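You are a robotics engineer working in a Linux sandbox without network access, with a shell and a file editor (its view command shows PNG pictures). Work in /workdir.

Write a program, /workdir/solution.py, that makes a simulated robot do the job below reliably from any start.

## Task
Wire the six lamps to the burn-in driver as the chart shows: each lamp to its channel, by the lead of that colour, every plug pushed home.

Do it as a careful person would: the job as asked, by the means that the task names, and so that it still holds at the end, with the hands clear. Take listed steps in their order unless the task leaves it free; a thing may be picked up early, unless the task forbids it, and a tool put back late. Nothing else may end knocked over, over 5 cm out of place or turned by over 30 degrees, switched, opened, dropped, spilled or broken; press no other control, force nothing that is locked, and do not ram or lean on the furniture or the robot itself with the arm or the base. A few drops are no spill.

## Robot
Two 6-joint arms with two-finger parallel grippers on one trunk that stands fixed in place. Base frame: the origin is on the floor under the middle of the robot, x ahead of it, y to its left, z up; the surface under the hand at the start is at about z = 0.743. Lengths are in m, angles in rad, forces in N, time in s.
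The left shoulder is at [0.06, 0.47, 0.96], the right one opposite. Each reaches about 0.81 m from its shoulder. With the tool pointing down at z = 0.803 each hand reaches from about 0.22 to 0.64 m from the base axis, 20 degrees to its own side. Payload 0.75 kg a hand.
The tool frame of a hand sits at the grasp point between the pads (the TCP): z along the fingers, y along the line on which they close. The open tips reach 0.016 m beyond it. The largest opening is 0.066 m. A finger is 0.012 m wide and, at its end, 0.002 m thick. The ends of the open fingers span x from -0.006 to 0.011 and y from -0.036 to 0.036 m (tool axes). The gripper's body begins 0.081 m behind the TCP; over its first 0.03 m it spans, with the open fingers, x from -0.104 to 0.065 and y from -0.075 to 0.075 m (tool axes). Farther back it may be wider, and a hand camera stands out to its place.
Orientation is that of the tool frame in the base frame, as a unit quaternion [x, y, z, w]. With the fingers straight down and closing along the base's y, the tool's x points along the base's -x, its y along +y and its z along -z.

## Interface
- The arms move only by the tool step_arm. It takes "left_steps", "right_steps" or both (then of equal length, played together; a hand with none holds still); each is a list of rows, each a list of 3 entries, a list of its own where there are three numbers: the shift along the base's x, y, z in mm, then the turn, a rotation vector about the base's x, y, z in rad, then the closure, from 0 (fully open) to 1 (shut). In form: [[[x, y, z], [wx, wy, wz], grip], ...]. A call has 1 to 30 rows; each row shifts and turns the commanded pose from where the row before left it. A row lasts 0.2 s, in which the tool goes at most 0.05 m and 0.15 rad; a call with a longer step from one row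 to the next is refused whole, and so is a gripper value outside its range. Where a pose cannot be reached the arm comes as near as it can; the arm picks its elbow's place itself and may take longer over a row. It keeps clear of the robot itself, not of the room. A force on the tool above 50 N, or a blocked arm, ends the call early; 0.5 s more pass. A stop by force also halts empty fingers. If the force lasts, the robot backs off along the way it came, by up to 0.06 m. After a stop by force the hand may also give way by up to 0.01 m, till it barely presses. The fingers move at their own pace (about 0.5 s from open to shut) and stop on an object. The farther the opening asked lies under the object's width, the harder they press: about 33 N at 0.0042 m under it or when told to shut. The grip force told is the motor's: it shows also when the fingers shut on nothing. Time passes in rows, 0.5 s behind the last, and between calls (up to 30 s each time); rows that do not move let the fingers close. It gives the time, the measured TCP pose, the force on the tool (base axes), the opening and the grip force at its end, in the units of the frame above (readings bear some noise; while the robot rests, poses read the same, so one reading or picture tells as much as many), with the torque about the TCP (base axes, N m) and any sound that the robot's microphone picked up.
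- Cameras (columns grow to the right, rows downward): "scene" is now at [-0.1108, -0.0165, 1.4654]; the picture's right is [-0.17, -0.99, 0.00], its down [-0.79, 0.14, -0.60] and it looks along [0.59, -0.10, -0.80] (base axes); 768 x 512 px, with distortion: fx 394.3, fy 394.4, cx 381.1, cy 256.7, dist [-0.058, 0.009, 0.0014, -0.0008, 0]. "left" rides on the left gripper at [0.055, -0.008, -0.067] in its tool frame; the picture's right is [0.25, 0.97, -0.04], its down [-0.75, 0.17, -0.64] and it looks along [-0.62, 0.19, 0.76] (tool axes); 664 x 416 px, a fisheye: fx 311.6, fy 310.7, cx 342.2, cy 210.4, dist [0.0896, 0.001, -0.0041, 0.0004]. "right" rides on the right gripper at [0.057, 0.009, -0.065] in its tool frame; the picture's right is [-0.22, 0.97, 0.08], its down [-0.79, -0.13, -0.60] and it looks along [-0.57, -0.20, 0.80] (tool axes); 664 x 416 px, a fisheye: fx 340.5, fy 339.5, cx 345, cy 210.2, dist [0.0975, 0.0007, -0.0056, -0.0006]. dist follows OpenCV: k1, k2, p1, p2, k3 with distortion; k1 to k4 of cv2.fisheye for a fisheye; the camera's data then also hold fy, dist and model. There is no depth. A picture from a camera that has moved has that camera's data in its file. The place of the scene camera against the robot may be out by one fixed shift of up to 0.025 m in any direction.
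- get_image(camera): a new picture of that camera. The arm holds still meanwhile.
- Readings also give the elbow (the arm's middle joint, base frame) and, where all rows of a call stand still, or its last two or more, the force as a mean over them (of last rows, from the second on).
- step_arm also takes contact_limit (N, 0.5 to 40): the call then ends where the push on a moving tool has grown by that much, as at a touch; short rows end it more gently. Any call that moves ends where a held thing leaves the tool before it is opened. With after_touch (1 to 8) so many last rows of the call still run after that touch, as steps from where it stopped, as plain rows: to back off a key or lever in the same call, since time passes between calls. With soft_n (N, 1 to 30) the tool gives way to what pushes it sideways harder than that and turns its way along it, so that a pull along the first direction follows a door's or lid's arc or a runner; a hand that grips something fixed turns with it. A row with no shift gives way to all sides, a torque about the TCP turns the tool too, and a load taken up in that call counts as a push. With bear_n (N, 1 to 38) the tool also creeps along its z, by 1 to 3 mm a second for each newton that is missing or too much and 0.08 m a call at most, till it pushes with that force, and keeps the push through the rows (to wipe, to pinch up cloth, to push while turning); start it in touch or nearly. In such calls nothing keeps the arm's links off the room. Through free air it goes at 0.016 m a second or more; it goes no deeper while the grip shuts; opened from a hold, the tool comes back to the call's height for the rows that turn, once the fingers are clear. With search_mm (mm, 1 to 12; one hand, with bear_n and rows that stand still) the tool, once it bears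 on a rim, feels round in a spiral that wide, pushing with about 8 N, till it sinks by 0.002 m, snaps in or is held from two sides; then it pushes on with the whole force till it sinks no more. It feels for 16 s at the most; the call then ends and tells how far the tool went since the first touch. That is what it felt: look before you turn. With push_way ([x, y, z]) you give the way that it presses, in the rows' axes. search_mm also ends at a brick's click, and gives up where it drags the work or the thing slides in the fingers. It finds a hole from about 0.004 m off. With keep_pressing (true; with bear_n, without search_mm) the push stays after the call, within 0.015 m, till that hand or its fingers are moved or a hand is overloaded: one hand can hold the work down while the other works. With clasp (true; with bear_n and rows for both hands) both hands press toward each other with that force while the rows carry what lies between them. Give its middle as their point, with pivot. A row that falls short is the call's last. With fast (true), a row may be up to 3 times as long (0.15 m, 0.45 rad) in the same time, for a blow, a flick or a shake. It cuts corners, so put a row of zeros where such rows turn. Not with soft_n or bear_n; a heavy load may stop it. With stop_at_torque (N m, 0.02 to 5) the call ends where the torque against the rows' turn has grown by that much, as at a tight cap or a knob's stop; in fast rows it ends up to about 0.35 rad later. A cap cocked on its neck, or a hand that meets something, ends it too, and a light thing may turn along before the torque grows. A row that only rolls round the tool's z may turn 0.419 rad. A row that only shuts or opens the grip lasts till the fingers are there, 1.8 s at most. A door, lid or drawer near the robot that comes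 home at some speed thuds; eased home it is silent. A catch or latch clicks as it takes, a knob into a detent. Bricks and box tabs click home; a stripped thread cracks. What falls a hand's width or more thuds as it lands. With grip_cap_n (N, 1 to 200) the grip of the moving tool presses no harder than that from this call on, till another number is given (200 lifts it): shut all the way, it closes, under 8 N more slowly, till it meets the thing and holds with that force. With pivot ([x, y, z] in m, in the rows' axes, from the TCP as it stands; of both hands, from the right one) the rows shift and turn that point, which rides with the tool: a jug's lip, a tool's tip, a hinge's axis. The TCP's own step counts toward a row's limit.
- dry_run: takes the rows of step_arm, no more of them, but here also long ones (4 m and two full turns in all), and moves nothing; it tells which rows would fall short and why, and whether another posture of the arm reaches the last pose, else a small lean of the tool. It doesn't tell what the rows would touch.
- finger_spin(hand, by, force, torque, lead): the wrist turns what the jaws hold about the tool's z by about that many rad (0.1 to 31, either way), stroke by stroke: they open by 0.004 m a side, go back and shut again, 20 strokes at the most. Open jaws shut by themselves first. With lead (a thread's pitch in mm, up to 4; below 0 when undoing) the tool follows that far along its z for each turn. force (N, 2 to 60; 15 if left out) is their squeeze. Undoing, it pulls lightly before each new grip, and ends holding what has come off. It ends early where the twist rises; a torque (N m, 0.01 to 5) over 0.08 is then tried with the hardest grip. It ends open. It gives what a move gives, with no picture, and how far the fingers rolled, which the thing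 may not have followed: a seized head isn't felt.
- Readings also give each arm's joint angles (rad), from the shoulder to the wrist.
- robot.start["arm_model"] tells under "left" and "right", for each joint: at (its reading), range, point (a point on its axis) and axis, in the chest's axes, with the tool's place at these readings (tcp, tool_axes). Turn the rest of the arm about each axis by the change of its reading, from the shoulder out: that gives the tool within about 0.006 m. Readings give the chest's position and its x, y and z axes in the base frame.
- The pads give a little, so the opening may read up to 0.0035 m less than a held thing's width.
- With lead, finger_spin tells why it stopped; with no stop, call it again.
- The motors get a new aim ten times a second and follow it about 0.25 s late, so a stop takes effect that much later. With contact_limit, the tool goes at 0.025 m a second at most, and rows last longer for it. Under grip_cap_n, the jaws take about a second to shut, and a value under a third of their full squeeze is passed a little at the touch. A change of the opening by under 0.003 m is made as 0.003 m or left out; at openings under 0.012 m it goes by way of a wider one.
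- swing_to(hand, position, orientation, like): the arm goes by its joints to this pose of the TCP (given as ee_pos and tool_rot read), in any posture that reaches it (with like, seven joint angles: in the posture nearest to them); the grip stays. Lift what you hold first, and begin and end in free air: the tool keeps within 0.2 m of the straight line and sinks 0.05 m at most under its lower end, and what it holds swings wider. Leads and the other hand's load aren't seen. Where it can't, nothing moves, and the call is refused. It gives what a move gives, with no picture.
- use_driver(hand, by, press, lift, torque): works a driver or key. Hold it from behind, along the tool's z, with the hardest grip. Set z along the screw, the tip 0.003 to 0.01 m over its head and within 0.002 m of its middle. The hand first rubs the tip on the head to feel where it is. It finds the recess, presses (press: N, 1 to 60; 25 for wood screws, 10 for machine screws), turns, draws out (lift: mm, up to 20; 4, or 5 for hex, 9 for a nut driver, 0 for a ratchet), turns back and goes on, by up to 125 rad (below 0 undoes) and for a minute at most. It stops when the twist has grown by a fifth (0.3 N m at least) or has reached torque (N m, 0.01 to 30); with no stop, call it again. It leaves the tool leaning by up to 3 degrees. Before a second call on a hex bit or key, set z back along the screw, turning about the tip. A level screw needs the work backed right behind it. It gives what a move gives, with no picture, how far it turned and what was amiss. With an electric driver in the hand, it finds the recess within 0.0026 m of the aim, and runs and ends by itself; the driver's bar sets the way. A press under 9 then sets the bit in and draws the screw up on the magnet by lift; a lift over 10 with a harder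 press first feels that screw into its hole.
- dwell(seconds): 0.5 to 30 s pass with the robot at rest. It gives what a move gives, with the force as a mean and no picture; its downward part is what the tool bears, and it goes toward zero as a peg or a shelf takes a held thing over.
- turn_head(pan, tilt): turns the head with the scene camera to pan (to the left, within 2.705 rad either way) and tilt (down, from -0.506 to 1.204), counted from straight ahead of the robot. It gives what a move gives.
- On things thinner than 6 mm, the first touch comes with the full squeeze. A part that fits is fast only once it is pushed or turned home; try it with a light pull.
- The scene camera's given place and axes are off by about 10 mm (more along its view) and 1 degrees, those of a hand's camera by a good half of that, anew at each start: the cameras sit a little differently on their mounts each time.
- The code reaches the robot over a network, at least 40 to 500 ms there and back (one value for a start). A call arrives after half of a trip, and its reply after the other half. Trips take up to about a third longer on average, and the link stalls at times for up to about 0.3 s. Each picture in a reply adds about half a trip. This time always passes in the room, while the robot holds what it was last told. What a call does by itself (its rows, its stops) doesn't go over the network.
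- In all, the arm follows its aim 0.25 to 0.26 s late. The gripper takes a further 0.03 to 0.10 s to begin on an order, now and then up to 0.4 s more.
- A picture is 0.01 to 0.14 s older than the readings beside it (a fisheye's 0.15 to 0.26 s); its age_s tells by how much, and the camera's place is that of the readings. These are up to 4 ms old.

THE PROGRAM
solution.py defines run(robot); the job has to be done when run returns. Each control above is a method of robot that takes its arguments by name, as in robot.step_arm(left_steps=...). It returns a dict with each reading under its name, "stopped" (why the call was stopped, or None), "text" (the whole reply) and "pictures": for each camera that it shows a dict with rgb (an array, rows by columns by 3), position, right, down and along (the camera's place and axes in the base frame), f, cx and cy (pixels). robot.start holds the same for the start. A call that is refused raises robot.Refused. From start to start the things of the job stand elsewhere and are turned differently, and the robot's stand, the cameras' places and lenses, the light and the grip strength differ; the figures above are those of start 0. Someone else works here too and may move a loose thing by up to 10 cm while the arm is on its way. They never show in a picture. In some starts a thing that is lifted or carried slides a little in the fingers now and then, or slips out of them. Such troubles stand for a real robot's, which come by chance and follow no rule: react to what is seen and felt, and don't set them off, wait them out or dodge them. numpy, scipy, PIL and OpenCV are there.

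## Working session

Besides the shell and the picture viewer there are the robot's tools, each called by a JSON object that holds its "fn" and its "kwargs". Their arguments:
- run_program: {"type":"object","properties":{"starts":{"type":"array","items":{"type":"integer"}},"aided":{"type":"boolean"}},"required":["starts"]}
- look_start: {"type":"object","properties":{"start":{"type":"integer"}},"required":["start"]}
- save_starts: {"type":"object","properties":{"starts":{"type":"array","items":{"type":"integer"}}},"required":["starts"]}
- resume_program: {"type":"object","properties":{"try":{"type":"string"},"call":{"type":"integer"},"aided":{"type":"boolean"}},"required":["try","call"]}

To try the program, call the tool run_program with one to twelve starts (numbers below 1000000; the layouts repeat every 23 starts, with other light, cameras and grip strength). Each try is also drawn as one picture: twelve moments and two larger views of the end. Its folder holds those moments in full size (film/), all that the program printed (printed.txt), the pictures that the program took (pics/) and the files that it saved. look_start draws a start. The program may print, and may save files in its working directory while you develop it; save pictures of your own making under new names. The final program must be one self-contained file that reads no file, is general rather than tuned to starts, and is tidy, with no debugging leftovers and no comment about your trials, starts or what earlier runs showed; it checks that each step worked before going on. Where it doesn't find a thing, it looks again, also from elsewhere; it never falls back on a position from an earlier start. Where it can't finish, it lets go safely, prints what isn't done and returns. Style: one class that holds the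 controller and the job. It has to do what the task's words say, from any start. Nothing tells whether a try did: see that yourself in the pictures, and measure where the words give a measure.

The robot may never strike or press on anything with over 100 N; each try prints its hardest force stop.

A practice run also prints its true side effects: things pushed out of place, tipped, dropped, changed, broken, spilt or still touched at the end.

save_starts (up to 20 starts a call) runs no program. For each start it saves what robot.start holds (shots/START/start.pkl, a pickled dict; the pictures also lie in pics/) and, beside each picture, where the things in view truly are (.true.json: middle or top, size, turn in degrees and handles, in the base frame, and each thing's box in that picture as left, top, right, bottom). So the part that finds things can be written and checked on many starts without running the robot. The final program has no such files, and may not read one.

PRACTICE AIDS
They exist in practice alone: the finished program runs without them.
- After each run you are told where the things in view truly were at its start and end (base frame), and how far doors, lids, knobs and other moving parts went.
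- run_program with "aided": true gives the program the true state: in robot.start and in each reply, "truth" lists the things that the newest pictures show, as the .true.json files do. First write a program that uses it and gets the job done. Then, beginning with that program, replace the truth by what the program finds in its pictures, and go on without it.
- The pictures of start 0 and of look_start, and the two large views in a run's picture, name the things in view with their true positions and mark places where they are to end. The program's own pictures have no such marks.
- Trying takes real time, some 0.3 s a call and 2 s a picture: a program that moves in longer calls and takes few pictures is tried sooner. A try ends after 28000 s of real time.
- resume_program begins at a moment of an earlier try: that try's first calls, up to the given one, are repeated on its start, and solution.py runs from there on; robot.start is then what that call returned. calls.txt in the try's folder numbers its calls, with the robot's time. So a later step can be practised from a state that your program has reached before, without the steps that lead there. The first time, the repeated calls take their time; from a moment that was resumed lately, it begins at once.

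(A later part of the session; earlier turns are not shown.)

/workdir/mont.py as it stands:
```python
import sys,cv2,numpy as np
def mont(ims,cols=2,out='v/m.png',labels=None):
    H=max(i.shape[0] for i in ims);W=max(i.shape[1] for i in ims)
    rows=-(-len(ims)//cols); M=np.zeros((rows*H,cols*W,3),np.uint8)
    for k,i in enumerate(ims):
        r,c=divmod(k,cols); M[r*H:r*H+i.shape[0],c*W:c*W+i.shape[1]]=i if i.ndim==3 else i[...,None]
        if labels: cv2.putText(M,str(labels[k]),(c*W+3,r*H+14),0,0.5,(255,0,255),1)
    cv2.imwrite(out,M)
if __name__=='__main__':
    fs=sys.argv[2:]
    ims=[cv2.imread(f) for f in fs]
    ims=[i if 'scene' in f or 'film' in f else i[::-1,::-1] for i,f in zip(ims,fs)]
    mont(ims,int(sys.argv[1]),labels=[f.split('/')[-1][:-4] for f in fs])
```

```bash
cd /workdir && ls && wc -l src/*.py rec.py dev.py && cat src/p0_head.py && cat rec.py
```

```text
D.pkl
ba.pkl
ba.py
ba2.pkl
ba2.py
base0.py
build.sh
dev.py
e.py
e2.py
exp0.py
lib.py
mkglyph.py
mont.py
pics
rec.py
reg0.pkl
reg23.pkl
runs
shots
sol.py
solution.py
src
src_old
start0
t1.py
t10.py
t11.py
t12.py
t13.py
t14.py
t15.py
t16.py
t17.py
t18.py
t19.py
t2.py
t20.py
t21.py
t22.py
t23.py
t24.py
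t25.py
t26.py
t27.py
t3.py
t4.py
t5.py
t6.py
t7.py
t8.py
t9.py
v
   52 src/p0_head.py
   44 src/p1_glyphs.py
  142 src/p2_geom.py
  169 src/p3_rig.py
  116 src/p4_arm.py
  227 src/p5_plug.py
    4 src/p6_chart.py
  263 src/p7_job.py
  337 src/p8_plan.py
   45 rec.py
   75 dev.py
 1474 total
"""Wires six lamps to the burn-in driver as the chart shows.

All work is done in the rig frame: its origin lies on the bench under the middle of the driver's front, x runs into
the sockets, y to the left and z up. The parts' shapes are given at their nominal size; their true size is measured.
"""
from types import SimpleNamespace

import cv2
import numpy as np
from scipy.ndimage import gaussian_filter1d
from scipy.optimize import linear_sum_assignment
from scipy.spatial import KDTree
from scipy.spatial.transform import Rotation

HANDS = {"left": 1, "right": -1}

# The rig: a lamp box, the driver and a lamp box, with their fronts in one plane.
SOCKETS = dict(zip("ABC123456DEF", (0.35, 0.275, 0.2, 0.1, 0.06, 0.02, -0.02, -0.06, -0.1, -0.2, -0.275, -0.35)))
SOCKET_HEIGHT, FOOT = 0.043, 0.0045
BOXES = ((0.1645, 0.3855, 0.075, 1), (-0.128, 0.128, 0.094, -1), (-0.3855, -0.1645, 0.075, 1))  # y, y, top, shade

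# A finger in the tool frame, y counted from its pad: the wedge of its end, and the bulk behind that.
FINGER_END = np.array([[8.66, 0, 16], [-1.24, 0, 16], [8.66, 1.8, 16], [-1.24, 1.8, 16],
                       [-15.74, 3.9, -25], [17, 3.9, -25], [17, 19.4, -25], [-12, 19.4, -25]]) / 1000
FINGER_BULK = np.array([[x, y, z] for y, z, xs in ((3.9, -25, (-16, 17)), (22, -25, (-16, 17)), (48, -42, (-22, 22)),
                                                   (8.6, -75, (-33, 27)), (52, -75, (-33, 27))) for x in xs]) / 1000
CORNERS = np.mgrid[-1:2, -1:2, -1:2].reshape(3, -1).T
HAND_BODY = CORNERS * [0.085, 0.075, 0.015] + [-0.02, 0, -0.096]
CAMERA_BODY = CORNERS * [0.022, 0.022, 0.013] + [0, 0, -0.013]  # in the camera's frame
DECK_FRONT, DECK_TOP = 0.16, 0.845  # the robot's own deck in the base frame, with some room
GAP = 0.022  # the opening with which the fingers go round a plug
PINCH = np.array([0.0037, 0, 0.0135])  # where the middle of a held plug should be
FRICTION = np.array([2.7, 17.0, 6.5, 3.0, 4.0, 5.0]) / 1000  # how far each joint trails its command
STIFFNESS = np.array([140, 250, 320, 90, 200, 40])  # of each joint's motor, in N m per rad
USUAL_POSTURE = np.array([0.6, 0.5, 1.6, 0, 0.8, 0.4])
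JOINT_LOW, JOINT_HIGH = [-2.9, -1.7, 0.6, -2.0, 0.2, -2.9], [2.9, 1.17, 3.0, 2.0, 2.1, 2.9]  # of postures to work in
ARM_PLAY = np.diag([0.0012] * 3 + [0.005] * 3 + [0]) ** 2  # what the calibration leaves of a hand camera's error
READING_NOISE = np.repeat([0.00005, 0.0012], 3)

# A plug in its own frame: x runs from the middle of the body to the pin.
PLUG_HALF = np.array([0.01376, 0.00626, 0.00626])
PIN_TIP, BOOT_END, PLUG_HEIGHT, CABLE_HEIGHT = 0.0232, -0.0255, 0.006, 0.002
CABLE_STEP = 0.008
LEAD_SPAN = 0.39  # how far apart the plugs of a lead may be taken
BLOOM = 0.6  # pixels by which a plug looks wider than it is
COLOURS = {"red": (0.62, 0.195, 0.185), "orange": (0.54, 0.305, 0.155), "yellow": (0.475, 0.40, 0.125),
           "green": (0.205, 0.495, 0.30), "blue": (0.17, 0.28, 0.55), "white": (0.333, 0.333, 0.333)}
MAP_CORNER, MAP_STEP, MAP_SIZE = np.array([0, 0.62]), 0.0015, (850, 310)  # the bench as seen from above

# Stances from which a hand looks at the bench, and further ones for when a plug is missed.
LOOKOUTS = [(-0.22, y, 0.18, 0, 0, -0.2) for y in (0.35, 0.21, 0.07, -0.07, -0.21, -0.35)]
MORE_LOOKOUTS = [(-0.2, y, 0.15, 0, 0, -0.35) for y in (0.42, 0.28, 0.14, 0, -0.14, -0.28, -0.42)]


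import pickle as _pk, sys as _sys, time as _time, traceback as _tb, re as _re
np.set_printoptions(linewidth=200, formatter={'float': lambda x: '%.1f' % x})
_out = open('out.txt', 'w')
def say(*a): print(*a, file=_out, flush=True)
class Recorder:
    def __init__(s, robot):
        s.r = robot; s.start = robot.start; s.Refused = robot.Refused; s.f = open('rec.pkl', 'wb'); s.n = 0
        _pk.dump(('start', {}, robot.start), s.f)
    def __getattr__(s, name):
        def call(**k):
            r = getattr(s.r, name)(**k); s.n += 1
            q = dict(r); q['pictures'] = {c: dict(p, rgb=cv2.imencode('.jpg', np.asarray(p['rgb'])[..., ::-1], [cv2.IMWRITE_JPEG_QUALITY, 97, cv2.IMWRITE_JPEG_SAMPLING_FACTOR, cv2.IMWRITE_JPEG_SAMPLING_FACTOR_444])[1]) for c, p in r['pictures'].items()}
            _pk.dump((name, k, q), s.f); s.f.flush()
            extra = [l for l in r['text'].split('\n') if not l.startswith(('left_', 'right_', 'chest', 'head', 'clock', 'left joints', 'right joints', 'taken', 'stops so far', 'heard: snap'))]
            if extra: say(s.n, '   CALL', *extra)
            return r
        return call
class Dev(Wiring):
    looks = open('looks.pkl', 'wb')
    def note(s, *a): say(s.robot.n, *a)
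    def look(s, arm, *a, **k):
        v = super().look(arm, *a, **k); v.call = s.robot.n
        _pk.dump(dict(call=v.call, hand=arm.name, camera=v.camera, mount=arm.mount, opening=arm.opening, white=getattr(arm, 'white', None), numbers=s.numbers, sighting=v.sighting, home=set(s.home), joints=arm.joints), s.looks); s.looks.flush()
        return v
    def record(s, job):
        P = grid(np.arange(0.02, -0.38, -0.001), np.arange(0.5, -0.5, -0.001), [0.003]).reshape(400, 1000, 3)
        im = np.zeros((400, 1000, 3), np.uint8); best = np.full((400, 1000), np.inf)
        for v in job.views:
            loc = carry(inv(v.camera), P); px = project(v, loc); d = np.linalg.norm(loc, axis=-1); b = (d < best) & (sample(1 - v.hidden, px) > .9)
            im[b] = sample(v.rgb, px)[b][:, ::-1]; best[b] = d[b]
        f = lambda p: (int((0.5 - p[1]) * 1000), int((0.02 - p[0]) * 1000))
        for p in job.others + [job.plug]: cv2.circle(im, f(carry(p.pose, np.array([[.026, 0, 0]]))[0]), 2, (0, 0, 0), -1)
        for T, col in ((job.handle @ job.grip, (255, 0, 255)), (getattr(job, 'spot', None), (255, 255, 0))):
            if T is not None:
                for sd in (1, -1): cv2.line(im, *map(f, carry(T, np.array([[-.002, sd * .012, .014], [.01, sd * .012, .014]]))), col, 2)
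                cv2.circle(im, f((T @ job.arm.mount)[:3, 3]), 4, col, 1)
        cv2.putText(im, '%d %s %s %s' % (s.robot.n, job.arm.name, job.plug.colour, job.socket), (5, 390), 0, .6, (255, 255, 255), 1)
        cv2.imwrite('job%04d.jpg' % s.robot.n, im)
def run(robot):
    t = _time.time()
    try: Dev(Recorder(robot)).run()
    except Exception: say(_tb.format_exc())
    say('real', round(_time.time() - t), 'cpu', round(_time.process_time()))
```

```bash
cd /workdir && cat src/p8_plan.py
```

```text
    # ------------------------------------------------------------ finding the leads

    def sockets_of(self, colour):
        return [name for name in self.chart if self.chart[name] == colour]

    def empty_sockets(self, colour):
        return [name for name in self.sockets_of(colour) if name not in self.home and name not in self.hanging]

    def on_own_side(self, arm, stances):
        """Those of the stances that lie on the arm's side, from the end nearer to its hand."""
        own = [stance for stance in stances if self.to_base([stance[:3]])[0, 1] * arm.side > 0]
        y = self.stance(arm)[1]
        return own[::-1] if own and abs(own[-1][1] - y) < abs(own[0][1] - y) else own

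    def survey(self, arm, lookouts):
        """Views of the arm's side of the bench, with the loose plugs and the cables that they show."""
        views = []
        for stance in self.on_own_side(arm, lookouts):
            arm.grip = 0.0
            self.travel(arm, stance)
            view = self.look(arm, spans=())
            sort_colours(view, arm.white)
            view.plugs = [plug for colour in COLOURS if self.empty_sockets(colour)
                          for plug in find_plugs(view, colour, self.size, np.array([-0.16, stance[1]]), 0.23)]
            mark_cables(view, [plug for plug in view.plugs if plug.score > 0.6], self.size)
            views.append(view)
        return views

    def loose_plugs(self, views):
        """The best seen plugs of each colour, as many as are not yet in a socket."""
        plugs = distinct(sorted((plug for view in views for plug in view.plugs if abs(plug.place[1]) < 0.52),
                                key=lambda plug: np.linalg.norm(plug.place - plug.eye) - plug.score))
        return [plug for colour in COLOURS
                for plug in [plug for plug in plugs if plug.colour == colour][:len(self.empty_sockets(colour))]]

    def inspect(self, arm, names):
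        """Looks whether these sockets are empty, have their plug home or have it hanging in them."""
        view = self.look(arm)
        sort_colours(view, arm.white)
        for name in names:
            out, droop, yaw = np.vstack([grid([0.002, 0, -0.002], [0], [0]),
                                         grid([-0.004, -0.007], [0, 0.15, 0.3, 0.45], [-0.25, 0, 0.25])]).T
            plugs = pose(self.socket(name), np.c_[0 * out, droop, yaw]) @ pose(np.outer(out - PLUG_HALF[0] * self.size, [1, 0, 0]))
            _, plug = match_plug(view, self.chart[name], plugs, grid([0], [-0.001, 0, 0.001], [0]), self.size)
            plug = fit_plug(view, self.chart[name], plug, [0.002, 0.001, 0.0003, 0.2, 0.02, 0.05], self.size)
            gap = -carry(plug.pose, np.array([PLUG_HALF * [self.size, 0, 0]]))[0, 0]
            self.note("inspect", name, round(plug.score, 2), round(gap * 1000, 1), to_six(inv(self.seat(name)) @ plug.pose) * 1000, bool(view.sighting))

    def inspect_all(self):
        for arm in sorted(self.arms, key=lambda arm: arm.parked):
            stances = {(-0.045, np.mean([self.socket(name)[1] for name in names]), 0.1, 0, 0, 0.3): names
                       for names in ("A", "B", "C", "12", "34", "56", "D", "E", "F")}
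            for stance in self.on_own_side(arm, list(stances)):
                arm.grip = 0.0
                self.travel(arm, stance)
                self.inspect(arm, stances[stance])

    # ------------------------------------------------------------ choosing what to do next

    def approach_roll(self, arm, socket, grip, most=0.58):
        """The least roll with which the arm pushes a plug home in this grip, stretching so far at most; or None."""
        for roll in -arm.side * np.array([0, 0.15, 0.3, 0.45]):
            tool = self.seat(socket) @ pose(turn=[roll, 0, 0]) @ grip
            if self.stretch(arm, tool) < most and self.can_take(arm, tool):
                return roll
        return None

    def learn_reach(self, arm):
        """For each socket and lean of the grip, how awkward it is for the arm; infinite where it doesn't reach."""
        arm.reach = {name: {} for name in SOCKETS}
        for name in SOCKETS:
            for lean in set(FIRM_GRIPS.leans):
                roll = self.approach_roll(arm, name, stance_pose([0, 0, 0, 0, 0, lean]))
                arm.reach[name][lean] = np.inf if roll is None else 0.6 * abs(roll)

    def crowding(self, socket, others):
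        """On how many of the other plugs a lead might come to lie once it is in this socket."""
        y = self.socket(socket)[1]
        toward = np.sign(sum(self.socket(name)[1] - y for name in self.sockets_of(self.chart[socket])))
        return sum(ramp(plug.place[0], -0.2, -0.08) for plug in others if -0.05 < (plug.place[1] - y) * toward < 0.12)

    def offers(self, views, arm, plug, others, handle, grips, costs, socket=None, along=0.0):
        """The few best jobs in which this arm takes a lead at the handle, so far along from its plug."""
        tools = handle @ grips.poses
        usable = np.flatnonzero((self.stretch(arm, tools) < 0.595) & np.isfinite(costs + grips.costs))
        usable = usable[self.has_room(arm, tools[usable])]
        if not len(usable):
            return []
        tools, costs = tools[usable], (costs + grips.costs)[usable]
        blocked, tried = clutter(views, plug.colour, others, tools), np.zeros(len(tools))
        for job in self.failures:
            near = np.exp(-np.sum((job.planned - handle)[:3, 3] ** 2) / 0.015 ** 2) * (job.plug.colour == plug.colour)
            alike = np.exp(-np.sum((job.planned @ job.grip - tools)[:, :3, :3] ** 2, (1, 2)) / 0.2)
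            tried += near * (0.5 + 0.4 * alike + 0.6 * (job.socket == socket))
        costs = costs + 2.5 * blocked + tried + 0.2 * arm.parked + 8 * np.maximum(self.stretch(arm, tools) - 0.56, 0)
        return [SimpleNamespace(arm=arm, plug=plug, others=others, views=views, planned=handle, handle=handle,
                                grip=grips.poses[usable[i]], socket=socket, along=along, cost=costs[i],
                                tolerance=blocked[i] + 0.5 + 0.15 * tried[i]) for i in np.argsort(costs)[:12]]

    def all_offers(self, views, plugs):
        """Jobs that plug a plug in, and jobs that only move one to where that can be done."""
        jobs = []
        for plug in plugs:
            others = [other for other in plugs if other is not plug]
            body = unrolled(plug.pose)
            cost = -2 * plug.place[0] + 3 * max(0.8 - plug.score, 0)
            moves = [colour == plug.colour for colour, _ in self.spots]
            moving = cost + 1.0 + 0.25 * sum(moves)
            boot = carry(body, np.array([[BOOT_END * self.size, 0, 0]]))[0]
            cable = follow_cable(views, plug.colour, boot, yaw_of(body) + np.pi, 25)
            for arm in self.arms:
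                for socket in self.empty_sockets(plug.colour):
                    costs = np.array([arm.reach[socket][lean] for lean in FIRM_GRIPS.leans])
                    costs += cost + 0.8 * self.crowding(socket, others) - 0.5 * any(moves[-1:])
                    jobs += self.offers(views, arm, plug, others, body, FIRM_GRIPS, costs, socket)
                jobs += self.offers(views, arm, plug, others, body, BODY_GRIPS, moving)
                for step in range(0, len(cable), 2):
                    along = (step + 1) * CABLE_STEP - BOOT_END
                    jobs += self.offers(views, arm, plug, others, cable[step], CABLE_GRIPS, moving + 0.5 + 8 * along, None, along)
        return jobs

    def find_spot(self, job):
        """Where the tool can put the lead down so that its plug lies free, in reach of an arm that can plug it in."""
        colour = job.plug.colour
        cells = grid(np.arange(-0.34, -0.04, 0.003), np.arange(-0.45, 0.45, 0.003), [CABLE_HEIGHT])
        foreign = np.delete(cables_at(job.views, cells), list(COLOURS).index(colour), 1).max(1)
        taken = KDTree(np.vstack([cells[(foreign > 0.4) | (foreign < 0)], np.zeros(3)]))
        trials = grid(np.arange(-0.28, -0.09, 0.012), np.arange(-0.39, 0.4, 0.012), [PLUG_HEIGHT], [0, -0.5, 0.5, -1, 1])
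        plugs = yawed(trials[:, :3], trials[:, 3])
        handles = plugs @ pose([-min(job.along, 0.08), 0, (CABLE_HEIGHT - PLUG_HEIGHT) * (job.along > 0)])
        axes = carry(plugs, grid([-0.015, 0, 0.012], [0], [0]))
        room = np.minimum(taken.query(axes)[0], plug_distance(job.others, axes)).min(1)
        way = np.linalg.norm((handles - job.handle)[:, :2, 3], axis=1)
        costs = 3 * ramp(room, 0.04, 0.005) ** 2 + 3 * np.abs(way - 0.05) + ramp(trials[:, 0], -0.14, -0.08)
        costs += 0.25 * np.abs(wrapped(trials[:, 3] - yaw_of(job.handle))) + 0.3 * np.abs(trials[:, 3])
        for other, place in self.spots:
            costs += (other == colour) * ramp(np.linalg.norm(trials[:, :2] - place[:2], axis=1), 0.06, 0)
        takers = [(arm, plugs @ stance_pose([0, 0, 0, 0, 0, min(arm.reach[name], key=arm.reach[name].get)]))
                  for arm in self.arms for name in self.empty_sockets(colour) if min(arm.reach[name].values()) < np.inf]
        stretches = np.array([self.stretch(arm, tools) for arm, tools in takers])
        costs += 3 * ramp(stretches.min(0), 0.5, 0.6) ** 2
        usable = (stretches.min(0) < 0.59) & (self.stretch(job.arm, handles @ job.grip) < 0.59)
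        for name in self.home.intersection(self.sockets_of(colour)):
            span = max(LEAD_SPAN - job.along, np.linalg.norm(job.handle[:3, 3] - self.socket(name)))
            usable &= np.linalg.norm(handles[:, :3, 3] - self.socket(name), axis=1) < span
        for i in np.flatnonzero(usable)[np.argsort(costs[usable])][:150]:
            arm, tools = takers[np.argmin(stretches[:, i])]
            needs = ((job.arm, handles[i] @ job.grip), (arm, tools[i]))
            if all(self.has_room(*need) for need in needs) and all(self.can_take(*need) for need in needs):
                return handles[i] @ job.grip
        return None

    def choose_job(self):
        """Looks at more and more of the bench, till there is a job that is good enough."""
        first, second = sorted(self.arms, key=lambda arm: arm.parked)
        views = []
        for arm, lookouts, limit in ((first, LOOKOUTS, 1.1), (second, LOOKOUTS, 5), (second, MORE_LOOKOUTS, 2),
                                     (first, MORE_LOOKOUTS, np.inf)):
            views += self.survey(arm, lookouts)
            plugs = self.loose_plugs(views)
            self.note("plugs", *(f"{p.colour[0]}{p.score * 100:.0f}({p.place[0] * 1000:.0f},{p.place[1] * 1000:.0f},{yaw_of(p.pose):.1f})" for p in plugs))
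            for job in sorted(self.all_offers(views, plugs), key=lambda job: job.cost)[:200]:
                if job.cost < limit and self.can_take(job.arm, job.handle @ job.grip):
                    job.spot = None if job.socket else self.find_spot(job)
                    if job.socket or job.spot is not None:
                        return job
        return None

    # ------------------------------------------------------------ handling the leads

    def refit(self, job):
        """Finds the job's handle anew from close by. Tells whether it can still be taken as planned."""
        arm, colour = job.arm, job.plug.colour
        view = self.look(arm)
        sort_colours(view, arm.white)
        if job.along:
            mark_cables(view, [], self.size)
            handle = refit_cable(view, colour, job.handle)
        else:
            sight = job.plug.eye - job.plug.place
            shifts = grid(range(-8, 9), range(-8, 9), [-3, 0, 3, 8, 14]) @ [[1, 0, 0], [0, 1, 0], sight / sight[2]] * 0.0015
            turns = grid([0, np.pi], np.linspace(-0.3, 0.3, 5)).sum(1)
            _, plug = match_plug(view, colour, job.handle @ yawed(np.zeros(3), turns), shifts, self.size)
            job.plug = fit_plug(view, colour, plug, [0.003, 0.003, 0.003, 0.15, 0.08, 0.2], self.size)
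            mark_cables(view, [job.plug], self.size)
            flipped = job.plug.pose[:3, 0] @ job.handle[:3, 0] < 0
            handle = unrolled(job.plug.pose) @ yawed(np.zeros(3), np.pi * flipped)
            self.note("   refit", round(job.plug.score, 2), to_six(inv(job.handle) @ job.plug.pose) * 1000)
            if job.plug.score < 0.5 or flipped and job.socket:
                return False
        if handle is None:
            return False
        job.handle = handle
        grips = pose(grid([0, -0.003, 0.003], [0], [0])) @ job.grip
        blocked = clutter([view], colour, [], handle @ grips) + [0, 0.1, 0.15] + 9 * ~self.has_room(arm, pose([-0.003, 0, 0.003]) @ handle @ grips)
        job.grip = grips[np.argmin(blocked)]
        if blocked.min() > 0.05:
            self.note("   blocked", blocked, job.tolerance)
        return blocked.min() < job.tolerance

    def holds(self, job):
        """Whether the opening tells of the plug squarely between the pads or, for a mere move, of anything."""
        if job.socket:
            return abs(job.arm.opening - 0.0119 * self.size) < 0.0012
        return job.arm.opening > 0.0012

    def pick(self, job):
        """Takes the lead at the job's handle. Tells whether it is in the fingers."""
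        arm = job.arm
        arm.grip = closure(GAP)
        if not self.travel(arm, raised(self.stance(arm, job.handle @ job.grip), 0.055)):
            return False
        for height, within in ((0.022, 0.008), (0, 0.0025)):
            if not self.refit(job) or not self.settle(arm, raised(self.stance(arm, job.handle @ job.grip), height), within):
                return False
        if job.along:  # a cable is gripped with the fingertips just on the bench
            self.move(arm, raised(self.stance(arm), -0.005), pace=0.01)
            self.move(arm, raised(self.stance(arm), 0.0002), pace=0.01)
        job.held = inv(self.tool(arm)) @ job.handle
        self.set_opening(arm, 0)
        self.note("   shut", arm.opening)
        return self.holds(job)

    def check_hold(self, job):
        """Looks where the hand is and how the plug sits in it. Tells whether it can be plugged in like that."""
        arm, colour = job.arm, job.plug.colour
        view = self.look(arm)
        sort_colours(view, arm.white)
        near_finger = fingers(arm.opening, [FINGER_END])[int(arm.mount[1, 3] < 0)]
        view.camera, view.hidden = arm.mount, cover(view, inv(arm.mount), [near_finger], 2)
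        lean = np.arctan2(job.held[2, 0], -job.held[0, 0])
        squared = pose(job.held[:3, 3] * [1, 0, 1], [0, np.pi + lean, 0])
        _, slid = match_plug(view, colour, squared @ pose(turn=grid([0], np.linspace(-0.48, 0.48, 13), [0])),
                             grid(range(-12, 13), [0], range(-8, 9)) * 0.001, self.size)
        stayed, slid = (fit_plug(view, colour, plug, [0.002, 0.001, 0.002, 0.01, pitch, 0.02], self.size)
                        for plug, pitch in ((squared, 0.01), (slid, 0.05)))
        plug = slid if slid.score > stayed.score + 0.1 else stayed
        job.held = plug.pose
        along, _, above, _, _, lean = self.stance(arm, inv(job.held))
        self.note("   held", round(stayed.score, 2), round(slid.score, 2), self.stance(arm, inv(job.held)) * 1000, view.sighting and view.sighting.marks)
        return self.holds(job) and plug.score > 0.35 and -0.012 < along < 0.005 and above < 0.0045 and 0.28 < lean < 0.68

    def push_home(self, job, aim):
        """Pushes harder and harder till the plug snaps home, then eases off. Tells whether it is home."""
        arm = job.arm
        tip = carry(job.held, np.array([[PIN_TIP * self.size, 0, 0]]))

        def depth():
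            return carry(self.tool(arm), tip)[0, 0]

        snapped = False
        log = [(carry(self.tool(arm), tip)[0] - self.socket(job.socket)) * 1000]
        for force in range(4, 37, 4):
            pressed = self.press(arm, aim(depth() + 0.001), force, tip[0])
            snapped = "snap" in str(self.state.get("heard"))
            log.append(round(depth() * 1000, 1))
            if snapped or not pressed or arm.force > 44 or force >= 20 and depth() < 0.0015:
                break
        deep = force >= 20 and depth() > 0.0075 * self.size
        for easing in (min(force, 10), 2) if pressed else ():
            self.press(arm, self.stance(arm), easing, tip[0])
            snapped |= "snap" in str(self.state.get("heard"))
        self.note("   push", *log, snapped)
        return snapped or deep

    def plug_in(self, job):
        """Takes the held plug to its socket and pushes it home. Tells whether that worked."""
        def aim(depth):
            plug = pose(self.socket(job.socket) + [depth - PIN_TIP * self.size, 0, 0], [roll, 0, 0])
            return self.stance(arm, plug @ inv(job.held))

        arm = job.arm
        if not self.move(arm, raised(self.stance(arm), 0.045)) or not self.check_hold(job):
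            return False
        rolls = [self.approach_roll(arm, job.socket, inv(job.held), most) for most in (0.58, 0.6)]
        roll = next((roll for roll in rolls if roll is not None), None)
        if roll is None or not self.travel(arm, aim(-0.035), aim(-0.024)):
            return False
        for _ in range(3):
            for depth in (-0.008, 0.0005):
                if not self.check_hold(job) or not self.move(arm, aim(depth), pace=0.005):
                    return False
            if self.push_home(job, aim):
                return True
            self.move(arm, aim(-0.02), pace=0.01)
        return False

    def let_go(self, arm):
        """Opens the fingers and lifts them clear."""
        self.set_opening(arm, GAP)
        stance = self.stance(arm)
        self.move(arm, raised(stance, 0.02), raised(stance, max(0.085 - stance[2], 0.02)))

    def put_down(self, job):
        """Lays the held lead down on the job's spot. Tells whether it got there."""
        stance = self.stance(job.arm, job.spot)
        self.spots.append((job.plug.colour, stance[:3]))
        return self.travel(job.arm, raised(stance, 0.015)) and self.move(job.arm, raised(stance, 0.001), pace=0.01)

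    def do(self, job):
        arm = job.arm
        done = self.pick(job)
        if done and job.socket:
            done = self.plug_in(job)
            if done:
                self.home.add(job.socket)
            elif arm.opening > 0.0012:
                spot = self.find_spot(job)
                job.spot = job.handle @ job.grip if spot is None else spot
                self.put_down(job)
        elif done:
            done = self.put_down(job)
        self.let_go(arm)
        if done and job.socket:
            self.inspect(arm, job.socket)
        if not done:
            self.failures.append(job)
        self.note("done" if done else "FAILED")

    def run(self):
        if not self.survey_rig() or not all(self.learn_arm(arm) for arm in self.arms[::-1]):
            return
        for arm in self.arms:
            self.learn_reach(arm)
        for _ in range(40):
            job = len(self.home) < len(SOCKETS) and self.choose_job()
            if not job:
                break
            self.note("JOB", job.arm.name, job.plug.colour, job.socket, round(job.along, 3), round(job.cost, 2), round(job.tolerance, 2),
                      self.stance(job.arm, job.handle @ job.grip) * 1000, job.spot is not None and self.stance(job.arm, job.spot)[[0, 1, 3]] * 1000)
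            self.record(job)
            self.do(job)
        self.inspect_all()
        for arm in self.arms:
            self.park(arm)
        self.note("END", sorted(set(SOCKETS) - self.home), len(self.failures), len(self.spots))
```

```bash
cd /workdir && cat src/p7_job.py
```

```text
class Wiring:
    """The controller and the job."""

    def __init__(self, robot):
        self.robot = robot
        self.state = robot.start
        self.arms = [SimpleNamespace(name=name, side=side, index=index, chain=make_chain(robot.start, name), grip=0.0,
                                     lead=np.zeros(6), sightings=[], fix=np.eye(4), parked=False)
                     for index, (name, side) in enumerate(HANDS.items())]
        self.expected = np.r_[0, 0, 0, 0, 1.0, np.zeros(48)]
        self.numbers = self.expected.copy()
        self.chart = {}  # socket: colour
        self.home = set()  # the sockets that have their plug
        self.hanging = {}  # socket: a plug that is in it, but not home
        self.failures = []  # jobs that went wrong
        self.spots = []  # where leads were put down: colour, place
        self.take_readings(robot.start)

    # ------------------------------------------------------------ where the hands are

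    @property
    def size(self):
        return self.numbers[4]

    def take_readings(self, reply):
        self.state = reply
        for arm in self.arms:
            told = pose(reply[arm.name + "_ee_pos"], Rotation.from_quat(reply[arm.name + "_tool_rot"]).as_rotvec())
            rough = np.array(reply[arm.name + "_joint angles"])[JOINTS]
            arm.joints = solve(lambda joints: to_six(inv(told) @ forward(arm.chain, joints)) / READING_NOISE,
                               rough, np.full(6, 0.0006), rough, rounds=1, soft=1e3)[0]
            arm.opening = reply[arm.name + "_opening"]
            arm.force = np.linalg.norm(reply[arm.name + "_contact_force"])

    def true_pose(self, arm, joints, part=np.eye(4), numbers=None):
        """Where the tool, or a part on it, truly is in the rig frame at these joint readings.

        The numbers are the rig's place, turn and size, and for each arm the joints' offsets, their sag under the
        hand's weight, their errors of scale, and the twist of the hand on the wrist.
        """
        numbers = self.numbers if numbers is None else numbers
        offset, sag, gain, twist = np.split(numbers[..., 5 + 24 * arm.index:29 + 24 * arm.index], 4, -1)
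        bent = joints + offset + sag * gravity_levers(arm.chain, joints) + gain * np.sin(joints - USUAL_POSTURE)
        return inv(yawed(numbers[..., :3], numbers[..., 3])) @ forward(arm.chain, bent) @ from_six(twist) @ part

    def from_base(self, points):
        return carry(inv(yawed(self.numbers[:3], self.numbers[3])), np.array(points, float))

    def to_base(self, points):
        return carry(yawed(self.numbers[:3], self.numbers[3]), np.array(points, float))

    def socket(self, name):
        return sized(np.array([[0, SOCKETS[name], SOCKET_HEIGHT]]), self.size)[0]

    def seat(self, name):
        """The pose of a plug that is home in a socket."""
        return pose(self.socket(name) - [PLUG_HALF[0] * self.size, 0, 0])

    def tool(self, arm):
        return arm.fix @ self.true_pose(arm, arm.joints)

    def stance(self, arm, tool=None):
        """The stance for a pose of the tool; by default the present one."""
        tool = self.tool(arm) if tool is None else tool
        yaw, roll, pitch = Rotation.from_matrix(tool[:3, :3]).as_euler("ZXY")
        yaw = wrapped(yaw + 0.9 * arm.side) - 0.9 * arm.side
        return np.r_[carry(tool, PINCH[None])[0], yaw, roll, wrapped(np.pi - pitch)]

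    def posture(self, arm, stance, near=None):
        """Joint readings for a stance, or None if it is out of reach."""
        if near is None:
            ahead, aside, _ = self.to_base([stance[:3]])[0] - arm.chain.points[0]
            waist = -arm.side * np.arctan2(aside, ahead)
            near = [waist, 0.6, 1.6, 0, 0.9, wrapped(waist + arm.side * (stance[3] + self.numbers[3]))]
        return inverse(lambda joints: arm.fix @ self.true_pose(arm, joints), stance_pose(stance), near)

    def can_take(self, arm, tool):
        """Whether the arm has a sound posture for this pose of the tool."""
        joints = self.posture(arm, self.stance(arm, tool))
        if joints is None or meets_deck(carry(forward(arm.chain, joints), arm.points)):
            return False
        return np.all((JOINT_LOW < wrapped(joints)) & (wrapped(joints) < JOINT_HIGH))

    def stretch(self, arm, tools):
        """How far the wrist is from the shoulder, for a stack of tool poses."""
        wrist = carry(inv(arm.chain.tool), arm.chain.points[4:5])
        return np.linalg.norm(self.to_base(carry(tools, wrist))[..., 0, :] - arm.chain.points[1], axis=-1)

    def has_room(self, arm, tools):
        """For a stack of tool poses: whether the hand keeps off the rig, its plugs, the bench and the robot's deck."""
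        points = carry(tools, arm.points)
        x, y, z = np.moveaxis(points, -1, 0)
        hits = (x > -0.006) & (z < np.where(np.abs(y) < 0.14, 0.105, 0.145)) | (x > 0.1) | (np.abs(y) > 0.56)
        hits |= (z < 0.008) & (arm.points[:, 2] < -0.02)
        for name in self.home:
            hits |= (x > -0.052) & (z < 0.056) & (np.abs(y - self.socket(name)[1]) < 0.018)
        return ~hits.any(-1) & ~meets_deck(self.to_base(points))

    # ------------------------------------------------------------ moving

    def command(self, arm, aims, rest):
        """Takes the motors' aim through these joint angles. Tells whether that ran without a stop."""
        rows = []
        for aim in aims:
            before, after = forward(arm.chain, np.array([arm.aim, aim]))
            shift, turn = (after - before)[:3, 3] * 1000, to_six(after @ inv(before))[3:]
            parts = int(max(np.linalg.norm(shift) / 49, np.linalg.norm(turn) / 0.148)) + 1
            rows += [[(shift / parts).tolist(), (turn / parts).tolist(), arm.grip]] * parts
            arm.aim = aim
        rows += [[[0, 0, 0], [0, 0, 0], arm.grip]] * rest
        for first in range(0, len(rows), 30):
            self.take_readings(self.robot.step_arm(**{arm.name + "_steps": rows[first:first + 30]}))
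            if self.state["stopped"]:
                arm.aim, arm.lead = arm.joints, np.zeros(6)
                return False
        return True

    def drive(self, arm, path, rest):
        """Plays a path of joint readings. Each joint is commanded ahead by what its friction holds back."""
        arm.aim, last, aims = arm.joints + arm.lead, arm.joints, []
        for joints in path:
            arm.lead = np.clip(arm.lead + FRICTION * (joints - last) / 0.0006, -FRICTION, FRICTION)
            aims.append(joints + arm.lead)
            last = joints
        return self.command(arm, aims, rest)

    def move(self, arm, *stances, pace=0.04):
        """Goes through the stances on straight lines, by pace a row. Tells whether that ran without a stop."""
        here, joints, path = self.stance(arm), arm.joints, []
        for stance in stances:
            change = np.array(stance, float) - here
            end = self.posture(arm, stance)
            if end is not None:
                wrist_turn = arm.side * (wrapped(end[5]) - joints[5])
                change[3] = wrist_turn + wrapped(change[3] - wrist_turn)
            length = max(np.linalg.norm(change[:3]), 0.28 * np.linalg.norm(change[3:]))
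            count = int(max(1.57 * length / pace, np.sqrt(length / 0.002))) + 1
            for share in np.sin(np.arange(1, count + 1) / count * np.pi / 2) ** 2:
                found = self.posture(arm, here + share * change, joints)
                if found is not None:
                    joints = np.clip(found, arm.chain.limits[:, 0] + 0.025, arm.chain.limits[:, 1] - 0.025)
                    path.append(joints)
            here = here + change
        arm.parked = False
        return self.drive(arm, path, rest=1 if pace > 0.02 else 2)

    def travel(self, arm, stance, *further):
        """Goes up, across and down to a stance, as low as the hand has room, with the other arm out of the way."""
        self.park(self.arms[1 - arm.index])
        here = self.stance(arm)
        for height in (0.068, 0.1, 0.13, 0.16, 0.19):
            route = [raised(end, max(height - end[2], 0)) for end in (here, stance)]
            if self.has_room(arm, stance_pose(np.linspace(*route, 20)))[1:-1].all():
                break
        return self.move(arm, *route, stance, *further)

    def settle(self, arm, stance, within):
        """Goes the last bit to a stance, and corrects it. Tells whether the hand came that near."""
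        for _ in range(3):
            if not self.move(arm, stance, pace=0.01):
                return False
            if np.linalg.norm((self.stance(arm) - stance)[:3]) < within:
                return True
        return False

    def press(self, arm, stance, force, point):
        """Aims at a stance with the motors wound up so that this point of the tool pushes straight along x."""
        joints = self.posture(arm, stance, arm.joints)
        behind = self.posture(arm, stance - [0.001, 0, 0, 0, 0, 0], arm.joints)
        if joints is None or behind is None:
            return False
        depths = self.true_pose(arm, joints + np.vstack([np.zeros(6), 1e-5 * np.eye(6)]), pose(point))[:, 0, 3]
        arm.lead = FRICTION * np.clip((joints - behind) / 0.0002, -1, 1) * np.clip(force / 4, -1, 1)
        aim = joints + arm.lead + force * (depths[1:] - depths[0]) / 1e-5 / STIFFNESS
        return self.command(arm, np.linspace(arm.aim, aim, 5)[1:], rest=2)

    def set_opening(self, arm, opening):
        arm.grip = closure(opening)
        self.drive(arm, [], rest=2)

    def park(self, arm):
        if not arm.parked:
            arm.grip = 0.0
            self.move(arm, np.r_[self.from_base([[0.27, 0.4 * arm.side, 1.02]])[0], -self.numbers[3], 0, 0])
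            arm.parked = True

    # ------------------------------------------------------------ looking

    def picture(self, arm):
        view = make_view(self.robot.get_image(camera=arm.name)["pictures"][arm.name])
        view.opening = arm.opening
        return view

    def look(self, arm, spans=(0.008, 0.02), learn=True):
        """A picture of a hand camera with its pose in the rig frame. Where the rig shows, that corrects the arm."""
        view = self.picture(arm)
        view.hidden = cover(view, inv(arm.mount), fingers(arm.opening), 4)
        modelled = self.true_pose(arm, arm.joints, arm.mount)
        view.sighting = next(filter(None, (locate_camera(view, modelled, self.size, span) for span in spans)), None)
        arm.fix = np.eye(4)
        if view.sighting:
            weight = inv(view.sighting.doubt + ARM_PLAY)
            if learn:
                arm.sightings.append((arm.joints, view.sighting.camera, view.sighting.size, np.linalg.cholesky(weight).T))
                self.calibrate()
                modelled = self.true_pose(arm, arm.joints, arm.mount)
            error = np.r_[to_six(inv(modelled) @ view.sighting.camera), view.sighting.size - self.size]
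            arm.fix = modelled @ from_six(ARM_PLAY @ weight @ error) @ inv(modelled)
        view.camera = arm.fix @ modelled
        return view

    def calibrate(self):
        """Fits the rig's place and the arms' errors to all sightings of the rig."""
        records = [(arm, *map(np.array, zip(*arm.sightings))) for arm in self.arms if arm.sightings]

        def residuals(stack):
            errors = [weights @ np.dstack([to_six(inv(seen) @ self.true_pose(arm, joints, arm.mount, stack[:, None])),
                                           stack[:, 4:5] - sizes])[..., None] for arm, joints, seen, sizes, weights in records]
            return np.hstack([error.reshape(len(stack), -1) for error in errors])

        arm_spread = np.r_[0.02, 0.02, 0.02, 0.05, 0.04, 0.05, [0.04] * 6, [0.012] * 6, [0.003] * 3, [0.015] * 3]
        spread = np.r_[0.03, 0.03, 0.015, 0.02, 0.02, arm_spread, arm_spread]
        self.numbers = solve(residuals, self.numbers, spread, self.expected, soft=3.0)[0]

    def survey_rig(self):
        """Finds the rig and reads the chart with the scene camera, the arms out of its way."""
        for arm in self.arms:
            self.park(arm)
        for pan, tilt in ((0.1, 0.8), (0.4, 0.8), (-0.2, 0.8), (0.1, 0.6), (0.1, 1.0)):
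            self.take_readings(self.robot.turn_head(pan=pan, tilt=tilt))
            view = make_view(self.robot.get_image(camera="scene")["pictures"]["scene"])
            score, rig = find_rig(view, 0.743)
            if score > 0.6:
                self.expected[:5] = self.numbers[:5] = rig
                self.chart = read_chart(view, inv(yawed(rig[:3], rig[3])) @ view.told)
                if self.chart:
                    return True
        return False

    def learn_arm(self, arm):
        """Finds the camera's place on the hand, then the arm's errors and the camera's white from views of the rig."""
        def at(base_y, x, z, yaw, roll, lean):
            y = np.clip(self.from_base([[0.45, base_y * arm.side, 0.8]])[0, 1], -0.3, 0.3)
            return [x, y, z, yaw * arm.side, roll * arm.side, lean]

        self.park(self.arms[1 - arm.index])
        self.move(arm, at(0.2, -0.24, 0.18, 0, 0, -0.1))
        views = []
        for opening in (0.016, 0.038, 0.066):
            self.set_opening(arm, opening)
            views.append(self.picture(arm))
        arm.mount, _ = fit_mount(views, inv(forward(arm.chain, arm.joints)) @ views[-1].told)
        arm.points = hand_points(arm.mount)
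        views = []
        for stance in (at(0.17, -0.14, 0.13, 0, 0, 0.35), at(0.28, -0.1, 0.08, 0, 0, 0.3),
                       at(0.05, -0.085, 0.07, 0, -0.3, 0.45), at(0.1, -0.16, 0.07, -0.9, 0, 0.45),
                       at(0.2, -0.2, 0.09, 0.6, 0, 0.3)):
            self.move(arm, stance)
            views.append(self.look(arm, spans=(0.021, 0.05) if arm.sightings else (0.05,)))
        arm.white = find_white(views, self.size)
        return len(arm.sightings) >= 3
```

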